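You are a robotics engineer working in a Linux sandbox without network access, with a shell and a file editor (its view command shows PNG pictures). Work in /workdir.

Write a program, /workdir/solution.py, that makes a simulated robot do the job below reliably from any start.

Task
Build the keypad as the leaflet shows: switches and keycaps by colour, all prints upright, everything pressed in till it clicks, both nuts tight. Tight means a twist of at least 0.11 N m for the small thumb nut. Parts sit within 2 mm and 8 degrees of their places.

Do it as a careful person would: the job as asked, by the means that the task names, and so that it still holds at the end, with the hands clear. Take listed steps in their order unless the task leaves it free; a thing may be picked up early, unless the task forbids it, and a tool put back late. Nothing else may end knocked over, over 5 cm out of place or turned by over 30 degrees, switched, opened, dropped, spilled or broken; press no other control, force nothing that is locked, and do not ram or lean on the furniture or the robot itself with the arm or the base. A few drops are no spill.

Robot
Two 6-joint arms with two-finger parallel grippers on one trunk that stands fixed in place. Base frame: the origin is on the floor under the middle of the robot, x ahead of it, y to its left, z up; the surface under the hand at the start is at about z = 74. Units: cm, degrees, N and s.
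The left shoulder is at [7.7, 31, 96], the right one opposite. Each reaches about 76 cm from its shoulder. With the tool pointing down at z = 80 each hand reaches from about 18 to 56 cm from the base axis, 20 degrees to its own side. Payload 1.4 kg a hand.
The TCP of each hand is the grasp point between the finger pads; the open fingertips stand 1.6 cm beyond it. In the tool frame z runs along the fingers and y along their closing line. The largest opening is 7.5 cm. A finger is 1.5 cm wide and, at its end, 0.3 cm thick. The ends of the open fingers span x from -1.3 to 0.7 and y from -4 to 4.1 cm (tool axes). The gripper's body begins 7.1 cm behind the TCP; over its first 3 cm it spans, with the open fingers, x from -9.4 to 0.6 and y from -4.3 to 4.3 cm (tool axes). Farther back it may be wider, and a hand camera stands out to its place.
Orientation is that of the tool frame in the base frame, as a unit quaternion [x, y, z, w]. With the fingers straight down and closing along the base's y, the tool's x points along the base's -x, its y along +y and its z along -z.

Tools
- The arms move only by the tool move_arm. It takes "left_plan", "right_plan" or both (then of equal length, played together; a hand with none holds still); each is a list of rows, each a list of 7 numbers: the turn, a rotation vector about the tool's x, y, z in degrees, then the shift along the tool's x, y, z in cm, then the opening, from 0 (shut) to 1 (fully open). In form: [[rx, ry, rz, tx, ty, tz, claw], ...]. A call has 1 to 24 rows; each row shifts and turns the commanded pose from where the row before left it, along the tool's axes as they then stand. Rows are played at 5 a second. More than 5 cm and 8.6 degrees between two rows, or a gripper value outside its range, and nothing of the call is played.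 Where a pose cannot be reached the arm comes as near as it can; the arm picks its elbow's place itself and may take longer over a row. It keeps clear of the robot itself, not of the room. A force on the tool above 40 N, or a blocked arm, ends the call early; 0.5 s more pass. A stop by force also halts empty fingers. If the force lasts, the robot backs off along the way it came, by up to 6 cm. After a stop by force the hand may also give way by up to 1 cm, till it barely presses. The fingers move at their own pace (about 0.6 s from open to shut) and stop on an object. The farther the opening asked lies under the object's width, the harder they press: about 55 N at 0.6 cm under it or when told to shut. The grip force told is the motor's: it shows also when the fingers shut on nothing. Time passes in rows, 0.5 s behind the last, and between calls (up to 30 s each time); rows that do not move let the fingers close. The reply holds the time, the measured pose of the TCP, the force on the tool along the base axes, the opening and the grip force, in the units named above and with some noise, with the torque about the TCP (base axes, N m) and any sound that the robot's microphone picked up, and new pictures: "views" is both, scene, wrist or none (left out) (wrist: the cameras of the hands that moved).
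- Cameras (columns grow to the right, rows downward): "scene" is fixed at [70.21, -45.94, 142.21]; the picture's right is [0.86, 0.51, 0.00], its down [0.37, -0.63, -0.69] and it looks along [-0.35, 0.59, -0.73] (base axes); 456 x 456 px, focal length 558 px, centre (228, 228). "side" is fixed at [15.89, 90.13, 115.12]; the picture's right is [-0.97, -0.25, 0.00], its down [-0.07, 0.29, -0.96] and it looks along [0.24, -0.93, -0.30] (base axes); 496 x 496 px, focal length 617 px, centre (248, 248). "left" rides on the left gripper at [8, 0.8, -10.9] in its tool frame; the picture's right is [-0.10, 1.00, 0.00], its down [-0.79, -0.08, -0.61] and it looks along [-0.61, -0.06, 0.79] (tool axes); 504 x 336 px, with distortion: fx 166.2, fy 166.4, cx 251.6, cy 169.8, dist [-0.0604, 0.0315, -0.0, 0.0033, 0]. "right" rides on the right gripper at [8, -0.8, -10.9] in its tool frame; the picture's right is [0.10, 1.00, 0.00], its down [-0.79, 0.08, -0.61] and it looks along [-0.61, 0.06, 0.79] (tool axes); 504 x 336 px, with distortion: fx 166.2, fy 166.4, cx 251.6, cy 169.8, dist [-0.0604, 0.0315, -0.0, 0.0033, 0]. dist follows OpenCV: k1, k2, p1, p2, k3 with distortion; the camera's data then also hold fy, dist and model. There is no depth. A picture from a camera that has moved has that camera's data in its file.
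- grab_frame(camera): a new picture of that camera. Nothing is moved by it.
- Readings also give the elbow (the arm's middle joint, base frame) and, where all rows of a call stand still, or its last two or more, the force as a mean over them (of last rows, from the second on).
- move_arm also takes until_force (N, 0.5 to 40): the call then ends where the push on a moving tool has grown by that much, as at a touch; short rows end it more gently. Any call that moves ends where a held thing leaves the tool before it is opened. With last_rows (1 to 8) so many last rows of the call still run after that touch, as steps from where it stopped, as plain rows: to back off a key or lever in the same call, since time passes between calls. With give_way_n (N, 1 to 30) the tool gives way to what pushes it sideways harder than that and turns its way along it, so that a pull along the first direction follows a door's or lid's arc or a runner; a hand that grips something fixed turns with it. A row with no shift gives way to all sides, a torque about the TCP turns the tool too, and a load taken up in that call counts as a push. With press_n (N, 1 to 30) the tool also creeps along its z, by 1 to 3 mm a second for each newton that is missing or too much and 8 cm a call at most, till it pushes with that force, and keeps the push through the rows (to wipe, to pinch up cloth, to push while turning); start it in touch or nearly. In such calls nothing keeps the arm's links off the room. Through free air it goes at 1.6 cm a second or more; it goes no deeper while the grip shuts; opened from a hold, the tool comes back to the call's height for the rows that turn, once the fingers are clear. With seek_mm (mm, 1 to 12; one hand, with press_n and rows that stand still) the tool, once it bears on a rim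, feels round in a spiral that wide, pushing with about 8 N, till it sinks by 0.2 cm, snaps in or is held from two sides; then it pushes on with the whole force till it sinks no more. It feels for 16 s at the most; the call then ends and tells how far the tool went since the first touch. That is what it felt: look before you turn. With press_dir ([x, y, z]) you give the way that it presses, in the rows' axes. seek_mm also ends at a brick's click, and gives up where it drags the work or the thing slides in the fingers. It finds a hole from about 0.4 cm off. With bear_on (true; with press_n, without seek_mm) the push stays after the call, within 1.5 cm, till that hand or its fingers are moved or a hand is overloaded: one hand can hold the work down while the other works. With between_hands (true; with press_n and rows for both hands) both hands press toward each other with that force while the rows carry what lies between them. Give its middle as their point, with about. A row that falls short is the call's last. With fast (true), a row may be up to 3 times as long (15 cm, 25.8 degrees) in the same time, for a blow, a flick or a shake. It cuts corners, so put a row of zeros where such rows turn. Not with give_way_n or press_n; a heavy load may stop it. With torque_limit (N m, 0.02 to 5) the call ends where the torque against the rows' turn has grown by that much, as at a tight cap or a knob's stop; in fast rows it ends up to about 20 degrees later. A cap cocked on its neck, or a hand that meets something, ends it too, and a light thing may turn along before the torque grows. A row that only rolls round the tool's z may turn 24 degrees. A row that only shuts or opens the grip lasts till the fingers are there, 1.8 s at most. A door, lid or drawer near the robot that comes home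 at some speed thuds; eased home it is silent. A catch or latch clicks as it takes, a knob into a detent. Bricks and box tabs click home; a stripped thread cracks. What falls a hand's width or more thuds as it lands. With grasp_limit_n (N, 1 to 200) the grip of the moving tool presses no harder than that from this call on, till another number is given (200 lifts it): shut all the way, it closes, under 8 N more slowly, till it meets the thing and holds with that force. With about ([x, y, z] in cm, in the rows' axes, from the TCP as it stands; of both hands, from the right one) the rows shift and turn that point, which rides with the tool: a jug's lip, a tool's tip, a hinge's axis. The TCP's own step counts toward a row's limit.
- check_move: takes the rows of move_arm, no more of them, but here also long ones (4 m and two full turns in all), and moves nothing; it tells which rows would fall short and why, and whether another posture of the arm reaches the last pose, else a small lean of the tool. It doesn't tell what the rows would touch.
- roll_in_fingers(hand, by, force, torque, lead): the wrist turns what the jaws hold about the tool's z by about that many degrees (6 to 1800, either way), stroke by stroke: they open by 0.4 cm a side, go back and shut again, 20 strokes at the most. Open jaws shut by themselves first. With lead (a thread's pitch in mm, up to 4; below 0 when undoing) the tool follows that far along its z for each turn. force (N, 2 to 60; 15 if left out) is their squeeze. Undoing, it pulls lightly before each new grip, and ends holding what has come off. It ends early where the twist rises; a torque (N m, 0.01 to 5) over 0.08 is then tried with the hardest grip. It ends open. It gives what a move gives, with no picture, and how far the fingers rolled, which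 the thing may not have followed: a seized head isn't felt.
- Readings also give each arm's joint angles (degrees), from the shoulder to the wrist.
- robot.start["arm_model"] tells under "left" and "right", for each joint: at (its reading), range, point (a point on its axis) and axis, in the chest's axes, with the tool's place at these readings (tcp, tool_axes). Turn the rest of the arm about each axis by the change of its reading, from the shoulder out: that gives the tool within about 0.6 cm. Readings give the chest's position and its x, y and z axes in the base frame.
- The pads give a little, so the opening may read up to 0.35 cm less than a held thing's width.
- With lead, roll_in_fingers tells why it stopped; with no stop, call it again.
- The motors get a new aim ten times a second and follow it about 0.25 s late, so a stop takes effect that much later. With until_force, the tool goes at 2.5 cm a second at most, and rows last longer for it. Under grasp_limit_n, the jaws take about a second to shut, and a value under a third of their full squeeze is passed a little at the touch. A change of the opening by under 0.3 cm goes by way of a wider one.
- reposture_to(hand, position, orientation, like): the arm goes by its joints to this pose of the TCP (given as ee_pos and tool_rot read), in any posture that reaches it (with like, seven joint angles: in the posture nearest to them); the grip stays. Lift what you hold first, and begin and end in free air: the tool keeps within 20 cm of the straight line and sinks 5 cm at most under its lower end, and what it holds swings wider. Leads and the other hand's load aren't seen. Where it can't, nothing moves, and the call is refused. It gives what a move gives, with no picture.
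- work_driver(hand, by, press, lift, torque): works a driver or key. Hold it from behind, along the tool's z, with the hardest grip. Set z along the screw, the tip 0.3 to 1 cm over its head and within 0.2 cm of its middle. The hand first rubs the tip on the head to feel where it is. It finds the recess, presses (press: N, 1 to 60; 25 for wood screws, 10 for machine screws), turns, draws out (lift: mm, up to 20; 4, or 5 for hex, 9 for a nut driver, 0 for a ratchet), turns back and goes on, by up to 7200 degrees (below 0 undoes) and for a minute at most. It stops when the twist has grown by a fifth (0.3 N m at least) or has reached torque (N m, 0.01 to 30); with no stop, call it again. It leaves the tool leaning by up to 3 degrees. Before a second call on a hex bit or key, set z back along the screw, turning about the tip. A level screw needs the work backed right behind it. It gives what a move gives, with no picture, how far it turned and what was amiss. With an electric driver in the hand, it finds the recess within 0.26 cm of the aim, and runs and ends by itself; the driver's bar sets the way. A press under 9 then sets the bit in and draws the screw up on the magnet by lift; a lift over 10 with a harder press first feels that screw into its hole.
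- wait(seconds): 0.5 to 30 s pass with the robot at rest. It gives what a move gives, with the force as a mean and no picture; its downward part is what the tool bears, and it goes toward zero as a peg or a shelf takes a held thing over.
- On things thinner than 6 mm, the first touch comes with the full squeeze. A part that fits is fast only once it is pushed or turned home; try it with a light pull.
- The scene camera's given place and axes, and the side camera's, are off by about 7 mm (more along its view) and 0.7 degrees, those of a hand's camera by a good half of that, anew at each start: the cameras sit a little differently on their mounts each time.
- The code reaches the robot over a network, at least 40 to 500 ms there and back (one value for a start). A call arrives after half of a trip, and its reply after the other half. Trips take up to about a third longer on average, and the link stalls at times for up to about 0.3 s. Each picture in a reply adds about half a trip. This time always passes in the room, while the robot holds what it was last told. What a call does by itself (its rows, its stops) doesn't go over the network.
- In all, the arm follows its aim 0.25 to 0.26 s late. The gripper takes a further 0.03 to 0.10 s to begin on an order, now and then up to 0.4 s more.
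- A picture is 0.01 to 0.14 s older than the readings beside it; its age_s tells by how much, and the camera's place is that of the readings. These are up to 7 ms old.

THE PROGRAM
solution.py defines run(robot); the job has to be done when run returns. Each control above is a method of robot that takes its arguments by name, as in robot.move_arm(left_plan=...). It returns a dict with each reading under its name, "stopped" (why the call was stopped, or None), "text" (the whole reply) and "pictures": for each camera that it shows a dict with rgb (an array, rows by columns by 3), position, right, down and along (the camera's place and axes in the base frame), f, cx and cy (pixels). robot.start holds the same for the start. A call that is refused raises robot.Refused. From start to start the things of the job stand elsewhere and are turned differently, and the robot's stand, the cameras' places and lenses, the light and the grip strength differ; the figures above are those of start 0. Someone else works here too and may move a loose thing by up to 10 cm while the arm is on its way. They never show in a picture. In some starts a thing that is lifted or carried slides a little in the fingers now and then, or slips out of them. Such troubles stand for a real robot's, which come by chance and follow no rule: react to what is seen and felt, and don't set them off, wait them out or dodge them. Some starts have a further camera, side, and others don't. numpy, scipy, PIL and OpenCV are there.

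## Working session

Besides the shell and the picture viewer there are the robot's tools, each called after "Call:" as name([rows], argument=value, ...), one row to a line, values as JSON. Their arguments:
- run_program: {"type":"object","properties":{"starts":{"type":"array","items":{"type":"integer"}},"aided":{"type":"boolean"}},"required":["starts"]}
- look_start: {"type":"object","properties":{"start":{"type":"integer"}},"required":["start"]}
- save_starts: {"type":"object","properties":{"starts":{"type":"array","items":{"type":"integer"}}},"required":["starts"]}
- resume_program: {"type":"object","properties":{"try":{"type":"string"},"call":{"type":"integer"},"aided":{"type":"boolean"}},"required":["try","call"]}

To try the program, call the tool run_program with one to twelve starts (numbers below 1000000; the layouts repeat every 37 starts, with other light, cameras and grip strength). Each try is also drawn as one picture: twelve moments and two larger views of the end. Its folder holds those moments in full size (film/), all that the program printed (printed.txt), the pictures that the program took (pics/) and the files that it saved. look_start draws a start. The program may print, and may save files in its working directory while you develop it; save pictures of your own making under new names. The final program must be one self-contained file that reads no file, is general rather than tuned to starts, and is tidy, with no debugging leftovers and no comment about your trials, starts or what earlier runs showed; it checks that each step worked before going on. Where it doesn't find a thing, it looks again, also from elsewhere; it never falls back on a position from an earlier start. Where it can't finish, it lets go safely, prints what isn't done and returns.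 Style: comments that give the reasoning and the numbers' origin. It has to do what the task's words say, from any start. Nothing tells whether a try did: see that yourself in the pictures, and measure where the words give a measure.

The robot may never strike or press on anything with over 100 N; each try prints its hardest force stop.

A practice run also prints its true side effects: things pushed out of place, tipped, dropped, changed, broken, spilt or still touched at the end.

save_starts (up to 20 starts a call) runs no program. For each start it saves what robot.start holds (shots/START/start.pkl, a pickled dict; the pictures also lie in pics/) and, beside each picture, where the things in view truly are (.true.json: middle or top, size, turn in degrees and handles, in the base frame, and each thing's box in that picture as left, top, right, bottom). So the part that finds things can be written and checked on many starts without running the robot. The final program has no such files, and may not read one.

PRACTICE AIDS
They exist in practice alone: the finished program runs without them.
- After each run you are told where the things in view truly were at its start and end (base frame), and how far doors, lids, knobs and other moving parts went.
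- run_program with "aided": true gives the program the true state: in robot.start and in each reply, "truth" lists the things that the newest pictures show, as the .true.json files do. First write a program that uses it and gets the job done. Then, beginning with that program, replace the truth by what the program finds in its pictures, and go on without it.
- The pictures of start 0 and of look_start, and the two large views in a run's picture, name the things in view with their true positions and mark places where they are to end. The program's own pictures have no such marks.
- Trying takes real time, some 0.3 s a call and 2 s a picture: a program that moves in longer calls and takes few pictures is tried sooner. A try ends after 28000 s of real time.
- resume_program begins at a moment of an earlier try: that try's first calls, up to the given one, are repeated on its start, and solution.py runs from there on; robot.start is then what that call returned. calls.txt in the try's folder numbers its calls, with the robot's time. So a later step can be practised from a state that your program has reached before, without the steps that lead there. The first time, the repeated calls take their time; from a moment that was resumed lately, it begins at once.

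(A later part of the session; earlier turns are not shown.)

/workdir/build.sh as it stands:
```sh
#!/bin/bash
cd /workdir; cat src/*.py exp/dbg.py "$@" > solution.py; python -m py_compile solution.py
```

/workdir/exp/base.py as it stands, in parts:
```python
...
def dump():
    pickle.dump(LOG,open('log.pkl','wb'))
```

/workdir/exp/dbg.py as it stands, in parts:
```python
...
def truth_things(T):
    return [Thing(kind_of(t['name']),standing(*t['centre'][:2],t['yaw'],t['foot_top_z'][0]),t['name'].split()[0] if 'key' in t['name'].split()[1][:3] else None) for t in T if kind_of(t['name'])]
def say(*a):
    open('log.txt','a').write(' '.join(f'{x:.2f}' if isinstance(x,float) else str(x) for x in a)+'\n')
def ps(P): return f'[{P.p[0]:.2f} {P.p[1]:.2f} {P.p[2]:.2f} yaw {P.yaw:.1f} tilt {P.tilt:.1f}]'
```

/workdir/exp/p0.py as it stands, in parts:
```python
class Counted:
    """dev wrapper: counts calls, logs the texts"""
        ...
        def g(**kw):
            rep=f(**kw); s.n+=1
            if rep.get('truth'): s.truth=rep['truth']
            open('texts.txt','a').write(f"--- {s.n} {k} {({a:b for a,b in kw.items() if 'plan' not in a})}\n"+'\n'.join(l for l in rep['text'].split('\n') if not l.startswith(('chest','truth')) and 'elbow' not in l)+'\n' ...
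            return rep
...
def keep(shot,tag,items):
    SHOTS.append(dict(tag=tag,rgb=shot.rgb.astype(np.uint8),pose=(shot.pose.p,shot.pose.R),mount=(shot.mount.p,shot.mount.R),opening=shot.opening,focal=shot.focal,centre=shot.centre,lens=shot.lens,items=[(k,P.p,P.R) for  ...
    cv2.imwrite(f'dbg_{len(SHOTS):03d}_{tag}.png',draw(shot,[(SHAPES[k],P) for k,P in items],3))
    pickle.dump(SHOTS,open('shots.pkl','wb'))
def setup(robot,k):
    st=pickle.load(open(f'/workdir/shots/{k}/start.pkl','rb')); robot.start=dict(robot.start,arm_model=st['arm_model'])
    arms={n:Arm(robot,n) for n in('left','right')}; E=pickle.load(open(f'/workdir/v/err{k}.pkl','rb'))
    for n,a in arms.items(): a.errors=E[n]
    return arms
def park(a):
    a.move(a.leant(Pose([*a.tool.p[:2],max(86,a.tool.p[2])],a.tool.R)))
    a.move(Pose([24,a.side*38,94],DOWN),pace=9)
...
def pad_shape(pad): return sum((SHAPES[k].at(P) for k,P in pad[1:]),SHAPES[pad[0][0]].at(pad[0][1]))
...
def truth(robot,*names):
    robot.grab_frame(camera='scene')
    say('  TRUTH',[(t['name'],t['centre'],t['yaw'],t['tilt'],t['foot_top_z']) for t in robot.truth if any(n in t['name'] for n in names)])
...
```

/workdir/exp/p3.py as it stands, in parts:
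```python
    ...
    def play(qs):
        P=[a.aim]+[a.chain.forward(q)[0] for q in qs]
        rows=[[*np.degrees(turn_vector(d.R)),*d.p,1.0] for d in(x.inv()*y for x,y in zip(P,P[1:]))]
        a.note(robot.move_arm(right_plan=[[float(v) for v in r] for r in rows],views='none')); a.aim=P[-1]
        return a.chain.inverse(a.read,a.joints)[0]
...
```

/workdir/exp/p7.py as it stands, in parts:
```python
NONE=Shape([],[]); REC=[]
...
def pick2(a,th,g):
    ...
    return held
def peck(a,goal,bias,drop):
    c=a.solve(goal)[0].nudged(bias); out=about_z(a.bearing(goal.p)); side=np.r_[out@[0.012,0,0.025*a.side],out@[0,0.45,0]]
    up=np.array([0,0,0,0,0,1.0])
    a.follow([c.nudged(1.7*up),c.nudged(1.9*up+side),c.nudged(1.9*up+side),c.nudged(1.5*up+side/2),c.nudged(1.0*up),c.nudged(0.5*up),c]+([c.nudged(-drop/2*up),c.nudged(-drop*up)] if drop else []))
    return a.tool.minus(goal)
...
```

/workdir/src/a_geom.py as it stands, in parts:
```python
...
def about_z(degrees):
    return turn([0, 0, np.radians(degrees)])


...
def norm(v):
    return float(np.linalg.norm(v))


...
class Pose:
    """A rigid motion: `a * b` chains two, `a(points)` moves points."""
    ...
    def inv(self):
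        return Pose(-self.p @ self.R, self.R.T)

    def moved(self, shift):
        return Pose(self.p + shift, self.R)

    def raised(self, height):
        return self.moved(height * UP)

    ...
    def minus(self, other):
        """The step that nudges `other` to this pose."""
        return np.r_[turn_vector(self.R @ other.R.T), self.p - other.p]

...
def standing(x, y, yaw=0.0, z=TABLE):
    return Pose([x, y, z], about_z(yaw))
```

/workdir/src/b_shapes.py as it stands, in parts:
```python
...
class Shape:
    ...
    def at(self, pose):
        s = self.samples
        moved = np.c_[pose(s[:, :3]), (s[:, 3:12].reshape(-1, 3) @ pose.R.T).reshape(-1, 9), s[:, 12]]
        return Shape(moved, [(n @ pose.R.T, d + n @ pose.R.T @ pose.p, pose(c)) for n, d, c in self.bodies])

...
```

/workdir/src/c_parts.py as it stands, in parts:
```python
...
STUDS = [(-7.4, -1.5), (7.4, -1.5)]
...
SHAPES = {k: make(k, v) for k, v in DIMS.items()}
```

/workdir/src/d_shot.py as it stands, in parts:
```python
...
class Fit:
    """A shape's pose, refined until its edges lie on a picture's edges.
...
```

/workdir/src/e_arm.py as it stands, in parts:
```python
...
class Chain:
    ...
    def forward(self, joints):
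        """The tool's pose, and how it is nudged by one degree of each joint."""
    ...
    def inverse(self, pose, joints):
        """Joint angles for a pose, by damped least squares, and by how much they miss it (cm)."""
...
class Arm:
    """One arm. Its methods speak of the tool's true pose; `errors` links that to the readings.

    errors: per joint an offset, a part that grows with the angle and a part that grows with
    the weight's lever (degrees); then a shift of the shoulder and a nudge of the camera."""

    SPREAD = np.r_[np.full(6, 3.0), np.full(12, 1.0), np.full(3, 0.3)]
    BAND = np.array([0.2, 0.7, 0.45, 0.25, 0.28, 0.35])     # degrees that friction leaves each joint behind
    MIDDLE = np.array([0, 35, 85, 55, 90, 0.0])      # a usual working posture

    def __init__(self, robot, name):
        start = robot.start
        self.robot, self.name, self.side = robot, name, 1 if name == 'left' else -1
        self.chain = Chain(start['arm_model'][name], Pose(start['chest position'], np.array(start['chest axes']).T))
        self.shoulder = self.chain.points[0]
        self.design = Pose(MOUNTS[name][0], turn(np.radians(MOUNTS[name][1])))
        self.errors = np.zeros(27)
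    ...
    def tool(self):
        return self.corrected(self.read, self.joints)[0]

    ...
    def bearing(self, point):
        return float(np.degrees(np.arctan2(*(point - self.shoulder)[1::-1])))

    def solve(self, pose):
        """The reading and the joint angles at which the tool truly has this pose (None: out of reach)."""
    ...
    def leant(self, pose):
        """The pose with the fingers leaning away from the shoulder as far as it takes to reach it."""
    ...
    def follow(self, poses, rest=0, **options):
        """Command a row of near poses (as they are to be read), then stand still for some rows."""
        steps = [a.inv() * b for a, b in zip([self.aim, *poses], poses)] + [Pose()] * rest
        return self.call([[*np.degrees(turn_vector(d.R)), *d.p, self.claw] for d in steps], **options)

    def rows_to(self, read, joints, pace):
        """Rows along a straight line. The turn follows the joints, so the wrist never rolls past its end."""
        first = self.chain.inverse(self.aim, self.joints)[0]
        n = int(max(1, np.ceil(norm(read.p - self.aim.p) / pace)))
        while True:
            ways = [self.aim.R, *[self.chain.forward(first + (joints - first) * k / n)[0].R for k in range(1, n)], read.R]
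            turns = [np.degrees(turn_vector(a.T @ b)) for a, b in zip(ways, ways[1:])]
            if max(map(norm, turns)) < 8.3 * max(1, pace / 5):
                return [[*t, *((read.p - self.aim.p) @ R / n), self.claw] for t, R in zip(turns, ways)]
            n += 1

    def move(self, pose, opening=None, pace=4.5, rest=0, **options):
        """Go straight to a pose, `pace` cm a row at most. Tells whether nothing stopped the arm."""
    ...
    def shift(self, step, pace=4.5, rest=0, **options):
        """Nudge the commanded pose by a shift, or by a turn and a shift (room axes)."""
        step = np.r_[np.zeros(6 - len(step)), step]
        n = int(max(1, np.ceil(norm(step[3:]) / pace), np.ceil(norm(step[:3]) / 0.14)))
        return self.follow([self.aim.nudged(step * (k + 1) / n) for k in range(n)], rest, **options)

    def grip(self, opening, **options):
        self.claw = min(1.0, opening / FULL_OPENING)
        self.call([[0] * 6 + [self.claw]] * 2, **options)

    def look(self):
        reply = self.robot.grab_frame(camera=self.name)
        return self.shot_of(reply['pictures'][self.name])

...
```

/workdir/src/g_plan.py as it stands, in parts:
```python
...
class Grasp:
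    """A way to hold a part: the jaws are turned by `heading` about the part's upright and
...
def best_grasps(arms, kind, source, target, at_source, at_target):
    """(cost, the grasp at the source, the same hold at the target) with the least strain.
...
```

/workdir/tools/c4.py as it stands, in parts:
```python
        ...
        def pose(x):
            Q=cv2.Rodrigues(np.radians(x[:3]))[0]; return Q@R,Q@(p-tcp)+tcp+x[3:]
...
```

```bash
cd /workdir; python - <<'E'
s=open('src/e_arm.py').read()
s=s.replace('''    def rows_to(''','''    def play(self, path, rest=0, **options):
        """Command a row of joint angles."""
        return self.follow([self.chain.forward(joints)[0] for joints in path], rest, **options)

    @property
    def command(self):
        return self.chain.inverse(self.aim, self.joints)[0]

    def glide(self, joints, rows, rest=0, **options):
        return self.play(np.linspace(self.command, joints, rows + 1)[1:], rest, **options)

    def lead(self, joints, force):
        """How far the command has to lead each joint for the tool to push straight down with a force."""
        return np.degrees(-force * np.degrees(self.chain.forward(joints)[1][5]) / 100 / self.STIFFNESS)

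    def rows_to(''')
s=s.replace("    MIDDLE = np","    STIFFNESS = np.array([80, 80, 80, 10, 10, 10.0])       # N m per radian, from the force readings\n    MIDDLE = np")
open('src/e_arm.py','w').write(s)
E
python - <<'E'
s=open('/workdir/exp/p7.py').read()
a=s.index('def peck(')
open('/workdir/exp/p7a.py','w').write(s[:a])
E
cat > exp/p8.py <<'E'
E2=np.eye(6)[1]; SHAKE=np.array([0.5,0,0,0.9,0.8,0.8])
def correction(a,goal):
    J=a.chain.forward(a.joints)[1]; W=np.array([4,4,8,1,1,1.]); st=np.zeros(6); c=[0,1,3,4,5]
    st[c]=np.linalg.lstsq((J*W[:,None])[:,c],goal.minus(a.tool)*W,rcond=None)[0]; st[1]=0
    return st
def landing(a,goal):
    J=a.chain.forward(a.joints)[1][:,1]; d=a.tool.minus(goal); return d-J*d[5]/J[5]
def rt(a,goal,d): o=about_z(a.bearing(goal.p)); return np.r_[d[3:]@o,np.degrees(d[:3]@o)]
def taps(a,goal,S,held,rim,shake,n,deep=0.2):
    q=a.solve(goal)[1]; cmd=q.copy(); sg=1
    a.glide(q-3.2*E2,4)
    for k in range(n):
        for i in range(3 if k==0 else 1):
            sg=-sg; a.play([cmd-2.4*E2+sg*SHAKE*shake,cmd-2.4*E2-0.4*sg*SHAKE*shake,cmd-2.4*E2][:3 if shake else 2]); pre=landing(a,goal); h=a.tool.p[2]-goal.p[2]
            if k==0 and i<2: cmd+=(0.9,0.6)[i]*correction(a,goal); say('    hover',rt(a,goal,pre),h)
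        a.play([cmd-0.6*E2,cmd+0.6*E2,cmd+1.6*E2]); d=a.tool.minus(goal); r=((a.tool*held).p-S.p)@S.R
        inside=d[5]<-deep; say('  tap',shake,k,'pre',rt(a,goal,pre)[[0,1,5]],'h',h,'land',rt(a,goal,d),'rel',r,'F',a.force[2],'IN' if inside else '','snap' if 'snap' in a.heard else '')
        REC.append((shake,k,rt(a,goal,pre),rt(a,goal,d),r,inside)); pickle.dump(REC,open('rec.pkl','wb'))
        if inside: return True
        off=np.r_[RNG.normal(0,min(0.08,0.015*k),2),0]; cmd+=0.4*correction(a,goal.moved(off))
def sink(a,z,force,rows=3):
    T=a.tool; q=a.solve(Pose([*T.p[:2],z],T.R))[1]; a.glide(q+a.lead(q,force),rows,1)
def turn_nut(a,base,xy,robot):
    S=base.pose*Pose([*xy,2.9]); best=(0,)
    for lean in(0,8,16,24):
        ok=[]; b=a.bearing(S.p)
        for h in range(-120,121,5):
            q=a.solve(standing(*S.p[:2],b,S.p[2])*Grasp(a,'nut',h,lean).tool)[1]; ok.append(q is not None and q[2]>30 and abs(q[5])<113)
        lab,n=ndimage.label(ok)
        for i in range(n):
            H=np.arange(-120,121,5)[lab==i+1]; sc=(H[-1]-H[0])/(1+lean/20)
            if sc>best[0]: best=(sc,lean,H[-1],H[0])
    _,lean,h0,h1=best; say('stroke',best); z=S.p[2]
    def Q(h,f=0):
        q=a.solve(standing(*S.p[:2],b,z)*Grasp(a,'nut',h,lean).tool)[1]; return q+a.lead(q,f)
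    def miss(h): return rt(a,S,a.tool.minus(standing(*S.p[:2],b,z)*Grasp(a,'nut',h,lean).tool))
    def st(tag,h): say('   ',tag,'t',a.reply['time_s'],'stop',a.reply['stopped'],'miss',miss(h),'lag',a.lag,'w',a.opening,'F',a.force,'T',a.reply[a.name+'_torque'],[l for l in a.heard.split('\n') if 'heard' in l])
    def tr():
        robot.grab_frame(camera='scene'); n=min((t for t in robot.truth if 'nut' in t['name']),key=lambda t:norm(np.array(t['centre'])-S.p)); B=robot.truth[0]
        say('    nut',n['centre'],n['yaw'],n['tilt'],n['foot_top_z'],'base',B['centre'],B['yaw']); return n,B
    a.grip(2.9); a.move(standing(*S.p[:2],b,z)*Grasp(a,'nut',h0,lean).tool,pace=9); n0,B0=tr(); n=int(np.ceil((h0-h1)/22)); total=0
    for k in range(26):
        st('back',h0); a.claw=0; a.play([a.command],grasp_limit_n=20)
        a.play([Q(h,3) for h in np.linspace(h0,h1,n+1)],1,fast=True); st('turned',h1)
        n1,B=tr(); adv=(n0['yaw']-n1['yaw'])%360; total+=adv; say('  stroke',k,'adv',adv,'total',total); n0=n1; z=max(76.45,z-0.07*adv/360)
        done=abs(B['yaw']-B0['yaw'])>3 or (k>2 and adv<0.5*(h0-h1))
        a.play([Q(h1)]); a.claw=2.9/7.5; a.play([Q(h1)])
        if done: break
        a.play([Q(h) for h in np.linspace(h1,h0,n+1)[1:]],1,fast=True)
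    a.shift([0,0,3],rest=1); s=a.look(); f=Fit(s,SHAPES['plate'],standing(*B['centre'][:2],B['yaw'],76),[0.004,0.004,0.02,0.3,0.3,0.1],6); keep(s,'nut',[('plate',f.pose)]); S=f.pose*Pose([*xy,0.45]); z=76.5
    say('CHECKPOINT',robot.n); h=(h0+h1)/2+30
    for force in(3,15):
        a.move((standing(*S.p[:2],b,z)*Grasp(a,'nut',h,lean).tool).raised(2)); a.glide(Q(h),4); a.claw=0; a.play([a.command],1,grasp_limit_n=200); a.glide(Q(h,force),2,2); st('gripped',h)
        for i in range(10):
            h-=1.0 if i<7 else 3; a.play([Q(h,force)],3); st('twist',h)
        tr(); a.glide(Q(h),2); a.claw=2.9/7.5; a.play([Q(h)]); a.shift([0,0,2])
RNG=np.random.default_rng(0)
def run(robot):
    robot=Counted(robot); k={41:15,42:8,35:0}[int(robot.truth[0]['centre'][0]+0.01)]; arms=setup(robot,k); L,R=arms['left'],arms['right']
    things=truth_things(robot.truth); get=lambda k,c=None:[t for t in things if t.kind==k]
    base=get('base')[0]; pad=[('base',Pose())]; park(L); park(R); last=None
    for th,seat,rimz,trials in((get('board')[0],Pose([0,0,1.77]),3.3,3),(get('plate')[0],Pose([0,0,2.0]),3.85,2),(get('nut')[1],Pose([*STUDS[1],2.9]),3.3,4)):
        kind=th.kind; cost,g,h=best_grasps([L,R] if kind!='nut' else [R],kind,th.pose,base.pose*seat,NONE,NONE); a=g.arm
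        if last not in(None,a): park(last)
        last=a; seat=seat*Pose(R=about_z(h.heading-g.heading)); rim=rimz-seat.p[2]
        def measure(behind=None):
            s=a.look(); f=Fit(s,pad_shape(pad),standing(*base.pose.p[:2],base.pose.yaw),[0.004,0.004,0.02,0.3,0.3,0.05],4.5,behind=behind); base.pose=f.pose
            say('  pad',ps(f.pose),f.share); keep(s,'pad_'+kind,[(q,base.pose*P) for q,P in pad])
        if kind!='nut': a.move(a.leant((base.pose*seat).raised(6)*g.tool),opening=7); a.move((base.pose*seat).raised(rim+1)*g.tool,rest=1); measure(); a.move(a.leant(a.tool.raised(4)))
        held=pick2(a,th,g); held=Pose(held.p,held.R if kind!='nut' else a.first.R)
        a.move(a.leant((base.pose*seat).raised(6)*held.inv())); a.move((base.pose*seat).raised(rim+1)*held.inv(),rest=1,pace=2)
        for t in range(trials):
            if kind=='nut': measure(th.shape.at(a.tool*held))
            S=base.pose*seat; ok=taps(a,S.raised(rim)*held.inv(),Pose(S.p,base.pose.R),held,rim,(t+k)%2,14,0.2 if kind=='nut' else 0.35)
            if t<trials-1 or not ok: a.glide(a.command-4*E2,3)
        if not ok: ok=taps(a,S.raised(rim)*held.inv(),Pose(S.p,base.pose.R),held,rim,1,20,0.2 if kind=='nut' else 0.35)
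        if not ok: say('FAILED'); return
        for i in range(2): sink(a,(S*held.inv()).p[2],5); say('  sunk',((a.tool*held).p-S.p)@base.pose.R,a.force)
        a.glide(a.joints,2)
        if kind=='nut': pad=[('plate',Pose([0,0,2.0]))]; say('CHECKPOINT',robot.n); turn_nut(a,base,STUDS[1],robot); break
        a.grip(7); a.shift([0,0,4],rest=1); truth(robot,'base',kind); pad=pad+[(kind,seat)] if kind=='board' else [('plate',seat)]; say('CHECKPOINT',robot.n)
E
./build.sh exp/p0.py exp/p7a.py exp/p8.py; python -c "import solution"
```

```text
(no output)
```

Call:
run_program(starts=[15,8,0], aided=true)

```text
start 15: the program crashed; ended at 259 s after 186 calls; force stops 0; side effects: none; picture: runs/017_start15/film.png
truly, at the start (base frame, cm): keypad base middle [41.0, -2.2, 75.7], turned -90.0 degrees; keypad circuit board middle [27.7, 7.4, 76.2], turned -81.0 degrees; switch plate middle [29.3, -12.7, 75.4], turned -96.0 degrees; small thumb nut middle [56.5, 7.9, 74.5], turned -74.0 degrees; black knob middle [23.9, 18.9, 74.7], turned -78.0 degrees; small thumb nut middle [48.0, -16.8, 74.5], turned 115.0 degrees; black knob middle [54.5, -23.8, 74.7], turned -69.0 degrees; blue display module middle [56.1, -8.4, 74.6], turned 72.0 degrees; purple controller module middle [53.5, 2.7, 74.8], turned -84.0 degrees; blue key switch middle [52.5, 15.1, 74.8], turned -92.0 degrees; blue keycap middle [51.5, -5.8, 74.5], turned -174.0 degrees; green key switch middle [37.5, 11.6, 74.8], turned -26.0 degrees; green keycap middle [54.1, -13.8, 74.5], turned -106.0 degrees; yellow key switch middle [51.5, 19.4, 74.8], turned -38.0 degrees; yellow keycap middle [38.0, -14.3, 74.5], turned 73.0 degrees; orange key switch middle [47.5, -2.3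, 74.8], turned -116.0 degrees
truly, at the end (base frame, cm): keypad base middle [40.9, -2.2, 75.7], turned -90.0 degrees; keypad circuit board middle [41.0, -2.2, 76.8], turned -91.0 degrees; switch plate middle [41.0, -2.2, 76.2], turned -91.0 degrees; small thumb nut middle [56.5, 7.9, 74.5], turned -74.0 degrees; black knob middle [23.9, 18.9, 74.7], turned -78.0 degrees; small thumb nut middle [39.4, -9.6, 77.0], turned -130.0 degrees; black knob middle [54.5, -23.8, 74.7], turned -69.0 degrees; blue display module middle [56.1, -8.4, 74.6], turned 72.0 degrees; purple controller module middle [53.5, 2.7, 74.8], turned -84.0 degrees; blue key switch middle [52.5, 15.1, 74.8], turned -92.0 degrees; blue keycap middle [51.5, -5.8, 74.5], turned -174.0 degrees; green key switch middle [37.5, 11.6, 74.8], turned -26.0 degrees; green keycap middle [54.1, -13.8, 74.5], turned -106.0 degrees; yellow key switch middle [51.5, 19.4, 74.8], turned -38.0 degrees; yellow keycap middle [38.0, -14.3, 74.5], turned 73.0 degrees; orange key switch middle [47.5, -2.3, 74.8], turned -116.0 degrees
Traceback (most recent call last):
  File "solution.py", line 904, in run
    if kind=='nut': pad=[('plate',Pose([0,0,2.0]))]; say('CHECKPOINT',robot.n); turn_nut(a,base,STUDS[1],robot); break
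                                                                                ~~~~~~~~^^^^^^^^^^^^^^^^^^^^^^^
  File "solution.py", line 871, in turn_nut
    a.play([Q(h1)]); a.claw=2.9/7.5; a.play([Q(h1)])
    ~~~~~~^^^^^^^^^
  File "solution.py", line 496, in play
    return self.follow([self.chain.forward(joints)[0] for joints in path], rest, **options)
           ~~~~~~~~~~~^^^^^^^^^^^^^^^^^^^^^^^^^^^^^^^^^^^^^^^^^^^^^^^^^^^^^^^^^^^^^^^^^^^^^
  File "solution.py", line 492, in follow
    return self.call([[*np.degrees(turn_vector(d.R)), *d.p, self.claw] for d in steps], **options)
           ~~~~~~~~~^^^^^^^^^^^^^^^^^^^^^^^^^^^^^^^^^^^^^^^^^^^^^^^^^^^^^^^^^^^^^^^^^^^^^^^^^^^^^^
  File "solution.py", line 800, in call
    q0=self.chain.inverse(self.read,self.joints)[0]; r=_call(self,rows,**o)
                                                       ~~~~~^^^^^^^^^^^^^^^
  File "solution.py", line 474, in call
    self.note(self.robot.move_arm(**{self.name + '_plan': rows[k:k + 24]}, views='none', **options))
              ~~~~~~~~~~~~~~~~~~~^^^^^^^^^^^^^^^^^^^^^^^^^^^^^^^^^^^^^^^^^^^^^^^^^^^^^^^^^^^^^^^^^^
  File "solution.py", line 734, in g
    rep=f(**kw); s.n+=1
Refused: row 1 steps farther than a row can; nothing moved

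start 8: the program ran to its end; ended at 260 s after 242 calls; force stops 0; side effects: keypad nut is still touched; picture: runs/017_start8/film.png
truly, at the start (base frame, cm): keypad base middle [42.0, 6.9, 75.7], turned -85.0 degrees; keypad circuit board middle [29.0, 18.3, 76.2], turned -90.0 degrees; switch plate middle [28.3, -7.0, 75.4], turned -86.0 degrees; small thumb nut middle [56.5, 24.2, 74.5], turned 45.0 degrees; black knob middle [23.0, 16.6, 74.7], turned 112.0 degrees; small thumb nut middle [58.2, -17.0, 74.5], turned 173.0 degrees; black knob middle [52.9, 11.1, 74.7], turned 81.0 degrees; blue display module middle [30.6, 6.1, 74.6], turned 69.0 degrees; purple controller module middle [53.7, 2.8, 74.8], turned -1.0 degrees; blue key switch middle [52.4, 26.1, 74.8], turned -102.0 degrees; blue keycap middle [50.2, -2.1, 74.5], turned 27.0 degrees; green key switch middle [34.8, 15.2, 74.8], turned -172.0 degrees; green keycap middle [48.8, 4.7, 74.5], turned -84.0 degrees; yellow key switch middle [48.2, 23.5, 74.8], turned -68.0 degrees; yellow keycap middle [35.3, 3.1, 74.5], turned -105.0 degrees; orange key switch middle [36.6, 19.3, 74.8], turned -139.0 degrees
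truly, at the end (base frame, cm): keypad base middle [42.0, 6.9, 75.7], turned -85.0 degrees; keypad circuit board middle [41.9, 6.9, 76.8], turned -85.0 degrees; switch plate middle [41.9, 6.9, 76.2], turned -85.0 degrees; small thumb nut middle [56.5, 24.2, 74.5], turned 45.0 degrees; black knob middle [23.0, 16.6, 74.7], turned 112.0 degrees; small thumb nut middle [41.2, -0.1, 77.9], turned -111.0 degrees; black knob middle [52.9, 11.1, 74.7], turned 81.0 degrees; blue display module middle [30.6, 6.1, 74.6], turned 69.0 degrees; purple controller module middle [53.7, 2.8, 74.8], turned -1.0 degrees; blue key switch middle [52.4, 26.1, 74.8], turned -102.0 degrees; blue keycap middle [50.2, -2.1, 74.5], turned 27.0 degrees; green key switch middle [34.8, 15.2, 74.8], turned -172.0 degrees; green keycap middle [48.8, 4.7, 74.5], turned -84.0 degrees; yellow key switch middle [48.2, 23.5, 74.8], turned -68.0 degrees; yellow keycap middle [35.3, 3.1, 74.5], turned -105.0 degrees; orange key switch middle [36.6, 19.3, 74.8], turned -139.0 degrees

start 0: the program crashed; ended at 89 s after 63 calls; force stops 0; side effects: none; picture: runs/017_start0/film.png
truly, at the start (base frame, cm): keypad base middle [35.6, 3.5, 75.7], turned -77.0 degrees; keypad circuit board middle [23.5, 17.3, 76.2], turned 78.0 degrees; switch plate middle [23.2, -5.3, 75.4], turned -102.0 degrees; small thumb nut middle [50.5, 12.2, 74.5], turned -76.0 degrees; black knob middle [50.2, 3.3, 74.7], turned -159.0 degrees; small thumb nut middle [47.2, -12.4, 74.5], turned -85.0 degrees; black knob middle [53.5, -3.5, 74.7], turned 149.0 degrees; blue display module middle [51.1, -17.5, 74.6], turned -109.0 degrees; purple controller module middle [44.6, -3.9, 74.8], turned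 80.0 degrees; blue key switch middle [33.4, 24.7, 74.8], turned -91.0 degrees; blue keycap middle [48.8, -4.4, 74.5], turned -114.0 degrees; green key switch middle [39.0, 21.1, 74.8], turned 74.0 degrees; green keycap middle [40.4, -9.4, 74.5], turned -111.0 degrees; yellow key switch middle [53.9, 17.5, 74.8], turned -115.0 degrees; yellow keycap middle [32.1, -14.7, 74.5], turned -105.0 degrees; orange key switch middle [43.0, 11.8, 74.8], turned -71.0 degrees
truly, at the end (base frame, cm): keypad base middle [35.6, 3.5, 75.7], turned -77.0 degrees; keypad circuit board middle [35.6, 3.5, 76.8], turned -77.0 degrees; switch plate middle [23.2, -5.3, 75.4], turned -102.0 degrees; small thumb nut middle [50.5, 12.2, 74.5], turned -76.0 degrees; black knob middle [50.2, 3.3, 74.7], turned -159.0 degrees; small thumb nut middle [47.2, -12.4, 74.5], turned -85.0 degrees; black knob middle [53.5, -3.5, 74.7], turned 149.0 degrees; blue display module middle [51.1, -17.5, 74.6], turned -109.0 degrees; purple controller module middle [44.6, -3.9, 74.8], turned 80.0 degrees; blue key switch middle [33.4, 24.7, 74.8], turned -91.0 degrees; blue keycap middle [48.8, -4.4, 74.5], turned -114.0 degrees; green key switch middle [39.0, 21.1, 74.8], turned 74.0 degrees; green keycap middle [40.4, -9.4, 74.5], turned -111.0 degrees; yellow key switch middle [53.9, 17.5, 74.8], turned -115.0 degrees; yellow keycap middle [32.1, -14.7, 74.5], turned -105.0 degrees; orange key switch middle [43.0, 11.8, 74.8], turned -71.0 degrees
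Traceback (most recent call last):
  File "solution.py", line 898, in run
    S=base.pose*seat; ok=taps(a,S.raised(rim)*held.inv(),Pose(S.p,base.pose.R),held,rim,(t+k)%2,14,0.2 if kind=='nut' else 0.35)
                         ~~~~^^^^^^^^^^^^^^^^^^^^^^^^^^^^^^^^^^^^^^^^^^^^^^^^^^^^^^^^^^^^^^^^^^^^^^^^^^^^^^^^^^^^^^^^^^^^^^^^^^^
  File "solution.py", line 838, in taps
    sg=-sg; a.play([cmd-2.4*E2+sg*SHAKE*shake,cmd-2.4*E2-0.4*sg*SHAKE*shake,cmd-2.4*E2][:3 if shake else 2]); pre=landing(a,goal); h=a.tool.p[2]-goal.p[2]
            ~~~~~~^^^^^^^^^^^^^^^^^^^^^^^^^^^^^^^^^^^^^^^^^^^^^^^^^^^^^^^^^^^^^^^^^^^^^^^^^^^^^^^^^^^^^^^^^^
  File "solution.py", line 496, in play
    return self.follow([self.chain.forward(joints)[0] for joints in path], rest, **options)
           ~~~~~~~~~~~^^^^^^^^^^^^^^^^^^^^^^^^^^^^^^^^^^^^^^^^^^^^^^^^^^^^^^^^^^^^^^^^^^^^^
  File "solution.py", line 492, in follow
    return self.call([[*np.degrees(turn_vector(d.R)), *d.p, self.claw] for d in steps], **options)
           ~~~~~~~~~^^^^^^^^^^^^^^^^^^^^^^^^^^^^^^^^^^^^^^^^^^^^^^^^^^^^^^^^^^^^^^^^^^^^^^^^^^^^^^
  File "solution.py", line 800, in call
    q0=self.chain.inverse(self.read,self.joints)[0]; r=_call(self,rows,**o)
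                                                       ~~~~~^^^^^^^^^^^^^^^
  File "solution.py", line 474, in call
    self.note(self.robot.move_arm(**{self.name + '_plan': rows[k:k + 24]}, views='none', **options))
              ~~~~~~~~~~~~~~~~~~~^^^^^^^^^^^^^^^^^^^^^^^^^^^^^^^^^^^^^^^^^^^^^^^^^^^^^^^^^^^^^^^^^^
  File "solution.py", line 734, in g
    rep=f(**kw); s.n+=1
Refused: row 1 steps farther than a row can; nothing moved
```

```bash
cd /workdir; cut -c1-200 runs/017_start15/log.txt | grep -v -E "hover|settle"
```

```text
  pad [40.97 -2.14 74.19 yaw -90.1 tilt 0.2] 0.82
pick board right 180 0 [27.70 7.40 75.20 yaw -81.0 tilt 0.0] -> [27.83 7.46 75.44 yaw -81.3 tilt 0.7] 0.89 200
  grip 5.49 F [ 0.1  0.  -1.3]
  in hand board share 0.81 128 [-0.35 -0.02 -0.08] [-0.    0.01 -0.04] sd [0.01 0.01 0.02]
  tap 1 0 pre [ 0.19 -0.06  0.15] h 1.88 land [-0.15 -0.06 -0.81 -0.15  0.6   0.04] rel [ 0.15 -0.09  0.73] F -0.70 IN 
  tap 0 0 pre [ 0.09 -0.05  0.01] h 1.32 land [-0.12 -0.03 -0.65 -0.14  0.59 -0.13] rel [ 0.11 -0.09  0.88] F -0.20 IN 
  tap 1 0 pre [-0.16  0.    0.18] h 1.37 land [-0.2   0.04 -0.76  0.07  0.73  0.12] rel [ 0.1  -0.19  0.77] F -0.40 IN 
  sunk [ 0.   -0.13  0.27] [0.1 0.  4.7]
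  sunk [ 0.04 -0.1   0.26] [-1.7 -1.   5.7]
  TRUTH [('keypad base', [41.0, -2.2, 75.7], -90.0, 0, [74.0, 77.3]), ('keypad circuit board', [41.0, -2.3, 76.8], -90.0, 0, [75.8, 77.9])]
CHECKPOINT 45
  pad [40.94 -2.20 74.07 yaw -90.2 tilt 0.2] 0.82
pick plate right 180 0 [29.30 -12.70 75.20 yaw -96.0 tilt 0.0] -> [29.32 -12.67 75.25 yaw -95.8 tilt 0.5] 0.97 370
  grip 5.53 F [0.1 0.5 1.9]
  in hand plate share 0.90 289 [ 0.03 -0.05  0.09] [-0.01 -0.   -0.06] sd [0.   0.   0.01]
  tap 1 0 pre [-0.02  0.03  0.1 ] h 1.18 land [-0.22  0.07 -0.5   0.12  0.5   0.12] rel [ 0.09 -0.23  1.36] F 3.80 IN 
  tap 0 0 pre [0.11 0.04 0.09] h 1.53 land [-0.12 -0.05 -0.53 -0.01  0.59 -0.2 ] rel [ 0.12 -0.08  1.32] F 0.40 IN 
  sunk [ 0.09 -0.06  1.21] [0.  0.8 8.9]
  sunk [-0.02  0.    0.1 ] [-2.2 -0.7  5.6]
  TRUTH [('keypad base', [41.0, -2.2, 75.7], -90.0, 0, [74.0, 77.3]), ('switch plate', [41.0, -2.2, 76.2], -90.0, 0, [76.0, 76.5])]
CHECKPOINT 78
pick nut right 180 0 [48.00 -16.80 74.00 yaw 115.0 tilt 0.0] -> [47.93 -16.74 73.99 yaw 115.0 tilt 0.0] 0.85 29
  grip 1.48 F [-0.2  0.5  0.1]
  in hand nut share 0.32 6 [-0.05  0.02  0.  ] [-0.09 -0.01  0.01] sd [0.32 0.37 0.51]
  pad [41.07 -2.17 74.08 yaw -90.0 tilt 0.2] 0.87
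  tap 1 0 pre [0.07 0.04 0.07] h 1.55 land [-0.06  0.01 -0.34 -0.04  0.45 -0.13] rel [ 0.03 -0.07  0.06] F 0.80 IN 
  pad [41.05 -2.18 74.07 yaw -90.4 tilt 0.2] 0.84
  tap 0 0 pre [-0.03 -0.   -0.08] h 1.51 land [-0.03 -0.02 -0.38 -0.11  0.36 -0.04] rel [ 0.04 -0.02  0.02] F 2.80 IN 
  pad [40.94 -2.23 73.98 yaw -90.0 tilt 0.1] 0.90
  tap 1 0 pre [0.01 0.02 0.09] h 1.51 land [ 0.01  0.04 -0.29  0.25  0.21  0.12] rel [-0.04 -0.03  0.11] F 2.00 IN 
  pad [40.96 -2.26 74.00 yaw -90.3 tilt 0.2] 0.86
  tap 0 0 pre [0.   0.02 0.01] h 1.58 land [ 0.06 -0.   -0.32  0.03  0.1  -0.12] rel [-0.03  0.05  0.08] F 1.80 IN 
  sunk [-0.15 -0.01  0.08] [-1.8 -1.5  3.3]
  sunk [-0.2  -0.01  0.08] [-0.9 -0.3  5.5]
CHECKPOINT 119
stroke (np.float64(230.0), 0, np.int64(115), np.int64(-115))
    nut [39.5, -9.6, 77.4] -91.00 0 [76.9, 78.0] base [41.0, -2.2, 75.7] -90.00
    back t 141.50 stop None miss [-0.16  0.   -0.36  0.1   0.5  -0.45] lag [ 0.02 -0.58  0.07  0.01  0.15 -0.43] w 2.87 F [ 0.9  1.9 -1.2] T [0.0, 0.02, -0.05] []
    turned t 147.40 stop None miss [ 0.05 -0.02 -0.47 -0.17  0.32  0.1 ] lag [-0.07 -0.1   0.76  0.4   0.59  0.06] w 1.45 F [0.5 0.1 0.2] T [0.03, 0.06, 0.0] []
    nut [39.5, -9.6, 77.4] 36.00 0 [76.8, 77.9] base [41.0, -2.2, 75.7] -90.00
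  stroke 0 adv 233.00 total 233.00
    back t 152.60 stop None miss [-0.05  0.12 -0.3  -0.2   0.83 -0.45] lag [-0.26 -1.    0.93 -0.8  -0.11 -0.71] w 2.96 F [ 1.7 -0.2 -0.6] T [-0.01, 0.02, -0.04] []
    turned t 158.80 stop None miss [ 0.03 -0.03 -0.46 -0.28  0.28  0.09] lag [-0.1  -0.01  0.66  0.45  0.49  0.03] w 1.43 F [1.3 1.4 0.2] T [-0.01, 0.01, 0.01] []
    nut [39.5, -9.6, 77.3] 165.00 0 [76.8, 77.9] base [41.0, -2.2, 75.7] -90.00
  stroke 1 adv 231.00 total 464.00
    back t 164.10 stop None miss [-0.12 -0.13 -0.36 -0.23  0.69  0.02] lag [ 0.11 -0.73  0.3  -0.28 -0.16  0.13] w 2.92 F [ 0.9  0.9 -0.4] T [-0.03, 0.01, 0.03] []
    turned t 169.40 stop None miss [ 0.09  0.06 -0.52 -0.24  0.17  0.09] lag [-0.23 -0.1   0.63  0.68  0.54 -0.1 ] w 1.43 F [1.8 1.7 1.4] T [-0.04, 0.06, -0.02] []
    nut [39.5, -9.6, 77.3] -62.00 0 [76.7, 77.8] base [41.0, -2.2, 75.7] -90.00
  stroke 2 adv 227.00 total 691.00
    back t 174.70 stop None miss [-0.2  -0.05 -0.39 -0.28  0.93 -0.34] lag [-0.05 -0.89  0.47 -0.55 -0.19 -0.39] w 2.92 F [ 1.2  0.3 -0.7] T [0.0, 0.04, 0.03] []
    turned t 181.80 stop None miss [ 0.04 -0.04 -0.53 -0.28  0.28 -0.07] lag [-0.09 -0.09  0.62  0.58  0.49 -0.13] w 1.43 F [-0.1  2.   2.1] T [-0.04, 0.01, 0.05] []
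    nut [39.4, -9.6, 77.2] 73.00 0 [76.7, 77.8] base [41.0, -2.2, 75.7] -90.00
  stroke 3 adv 225.00 total 916.00
    back t 187.00 stop None miss [-0.12  0.09 -0.33 -0.37  0.69 -0.2 ] lag [-0.29 -0.8   0.47 -0.41 -0.3  -0.5 ] w 2.92 F [ 0.9  0.4 -0.9] T [-0.03, -0.04, -0.02] []
    turned t 193.10 stop None miss [-0.02  0.06 -0.49 -0.41  0.35 -0.07] lag [-0.29  0.05  0.5   0.5   0.35 -0.33] w 1.43 F [-0.1 -0.2 -0.6] T [-0.04, 0.05, 0.03] []
    nut [39.4, -9.6, 77.2] -152.00 0 [76.6, 77.7] base [41.0, -2.2, 75.7] -90.00
  stroke 4 adv 225.00 total 1141.00
    back t 198.40 stop None miss [-0.04 -0.06 -0.31 -0.53  0.69 -0.57] lag [-0.14 -0.96  0.77 -0.57 -0.46 -0.71] w 2.92 F [ 0.4 -0.1  0. ] T [-0.02, -0.01, 0.0] []
    turned t 204.30 stop None miss [ 0.1   0.16 -0.42 -0.24 -0.19 -0.24] lag [-0.37  0.32  0.13  1.13  0.58 -0.58] w 1.43 F [1.9 1.9 1.7] T [-0.05, 0.13, 0.03] []
    nut [39.4, -9.6, 77.2] -17.00 0 [76.6, 77.7] base [41.0, -2.2, 75.7] -90.00
  stroke 5 adv 225.00 total 1366.00
    back t 209.50 stop None miss [-0.12 -0.15 -0.27 -0.54  0.54 -0.57] lag [-0.02 -0.64  0.31 -0.27 -0.49 -0.59] w 2.92 F [ 1.7  0.5 -0.4] T [-0.02, -0.03, 0.03] []
    turned t 215.20 stop None miss [ 0.07  0.07 -0.41 -0.14 -0.15 -0.23] lag [-0.18  0.31  0.16  1.05  0.68 -0.39] w 1.43 F [0.7 0.9 2.3] T [0.02, 0.08, 0.03] []
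    nut [39.4, -9.6, 77.1] 118.00 0 [76.6, 77.7] base [41.0, -2.2, 75.7] -90.00
  stroke 6 adv 225.00 total 1591.00
    back t 220.50 stop None miss [-0.01 -0.26 -0.26 -1.19  0.25 -0.73] lag [-0.15 -0.75  0.38 -0.01 -1.17 -0.88] w 2.92 F [ 0.1 -0.9  0.5] T [0.0, -0.01, -0.06] []
    turned t 226.40 stop None miss [ 0.07  0.18 -0.35 -0.03 -0.12 -0.07] lag [-0.29  0.35  0.23  0.89  0.79 -0.33] w 1.45 F [0.4 1.5 1.6] T [-0.1, -0.01, -0.04] []
    nut [39.4, -9.6, 77.1] -106.00 0 [76.5, 77.6] base [41.0, -2.2, 75.7] -90.00
  stroke 7 adv 224.00 total 1815.00
    back t 231.80 stop None miss [-0.01 -0.3  -0.18 -0.96  0.16 -0.72] lag [ 0.02 -0.53  0.24  0.02 -0.95 -0.71] w 2.94 F [ 2.3  0.8 -0.3] T [0.02, -0.01, -0.01] []
    turned t 237.90 stop None miss [ 0.14  0.36 -0.31 -0.13 -0.16 -0.08] lag [-0.63  0.37  0.32  0.84  0.69 -0.67] w 1.45 F [1.1 1.  1.3] T [-0.03, 0.04, 0.04] []
    nut [39.4, -9.6, 77.0] 29.00 0 [76.5, 77.6] base [41.0, -2.2, 75.7] -90.00
  stroke 8 adv 225.00 total 2040.00
    back t 243.20 stop None miss [ 0.12 -0.33 -0.18 -1.38 -0.21 -0.84] lag [-0.12 -0.58  0.21  0.44 -1.41 -0.97] w 2.94 F [ 1.3 -0.8  0.5] T [-0.01, -0.03, -0.02] []
    turned t 248.70 stop None miss [-0.01 -0.   -0.27 -0.68  0.05  0.57] lag [-0.28  0.48  0.38  0.52  0.11  0.32] w 1.50 F [0.1 0.3 5.1] T [-0.02, -0.04, 0.06] []
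    nut [39.4, -9.6, 77.0] -128.00 0 [76.4, 77.5] base [41.0, -2.2, 75.7] -90.00
  stroke 9 adv 157.00 total 2197.00
    back t 254.00 stop None miss [ 0.04 -0.33 -0.13 -1.22 -0.22 -0.84] lag [-0.07 -0.34 -0.04  0.48 -1.25 -0.91] w 2.91 F [ 0.3 -0.4  0.8] T [-0.03, -0.01, -0.03] []
    turned t 258.70 stop stopped in row 11 (right hand): the held thing left the tool; the commanded pose is now the measured one miss [ 1.23 -0.58  0.11 -3.34 -1.17 68.  ] lag [0. 0. 0. 0. 0. 0.] w 0
    nut [39.4, -9.6, 77.0] -130.00 0 [76.4, 77.5] base [40.9, -2.2, 75.7] -90.00
  stroke 10 adv 2.00 total 2199.00
```

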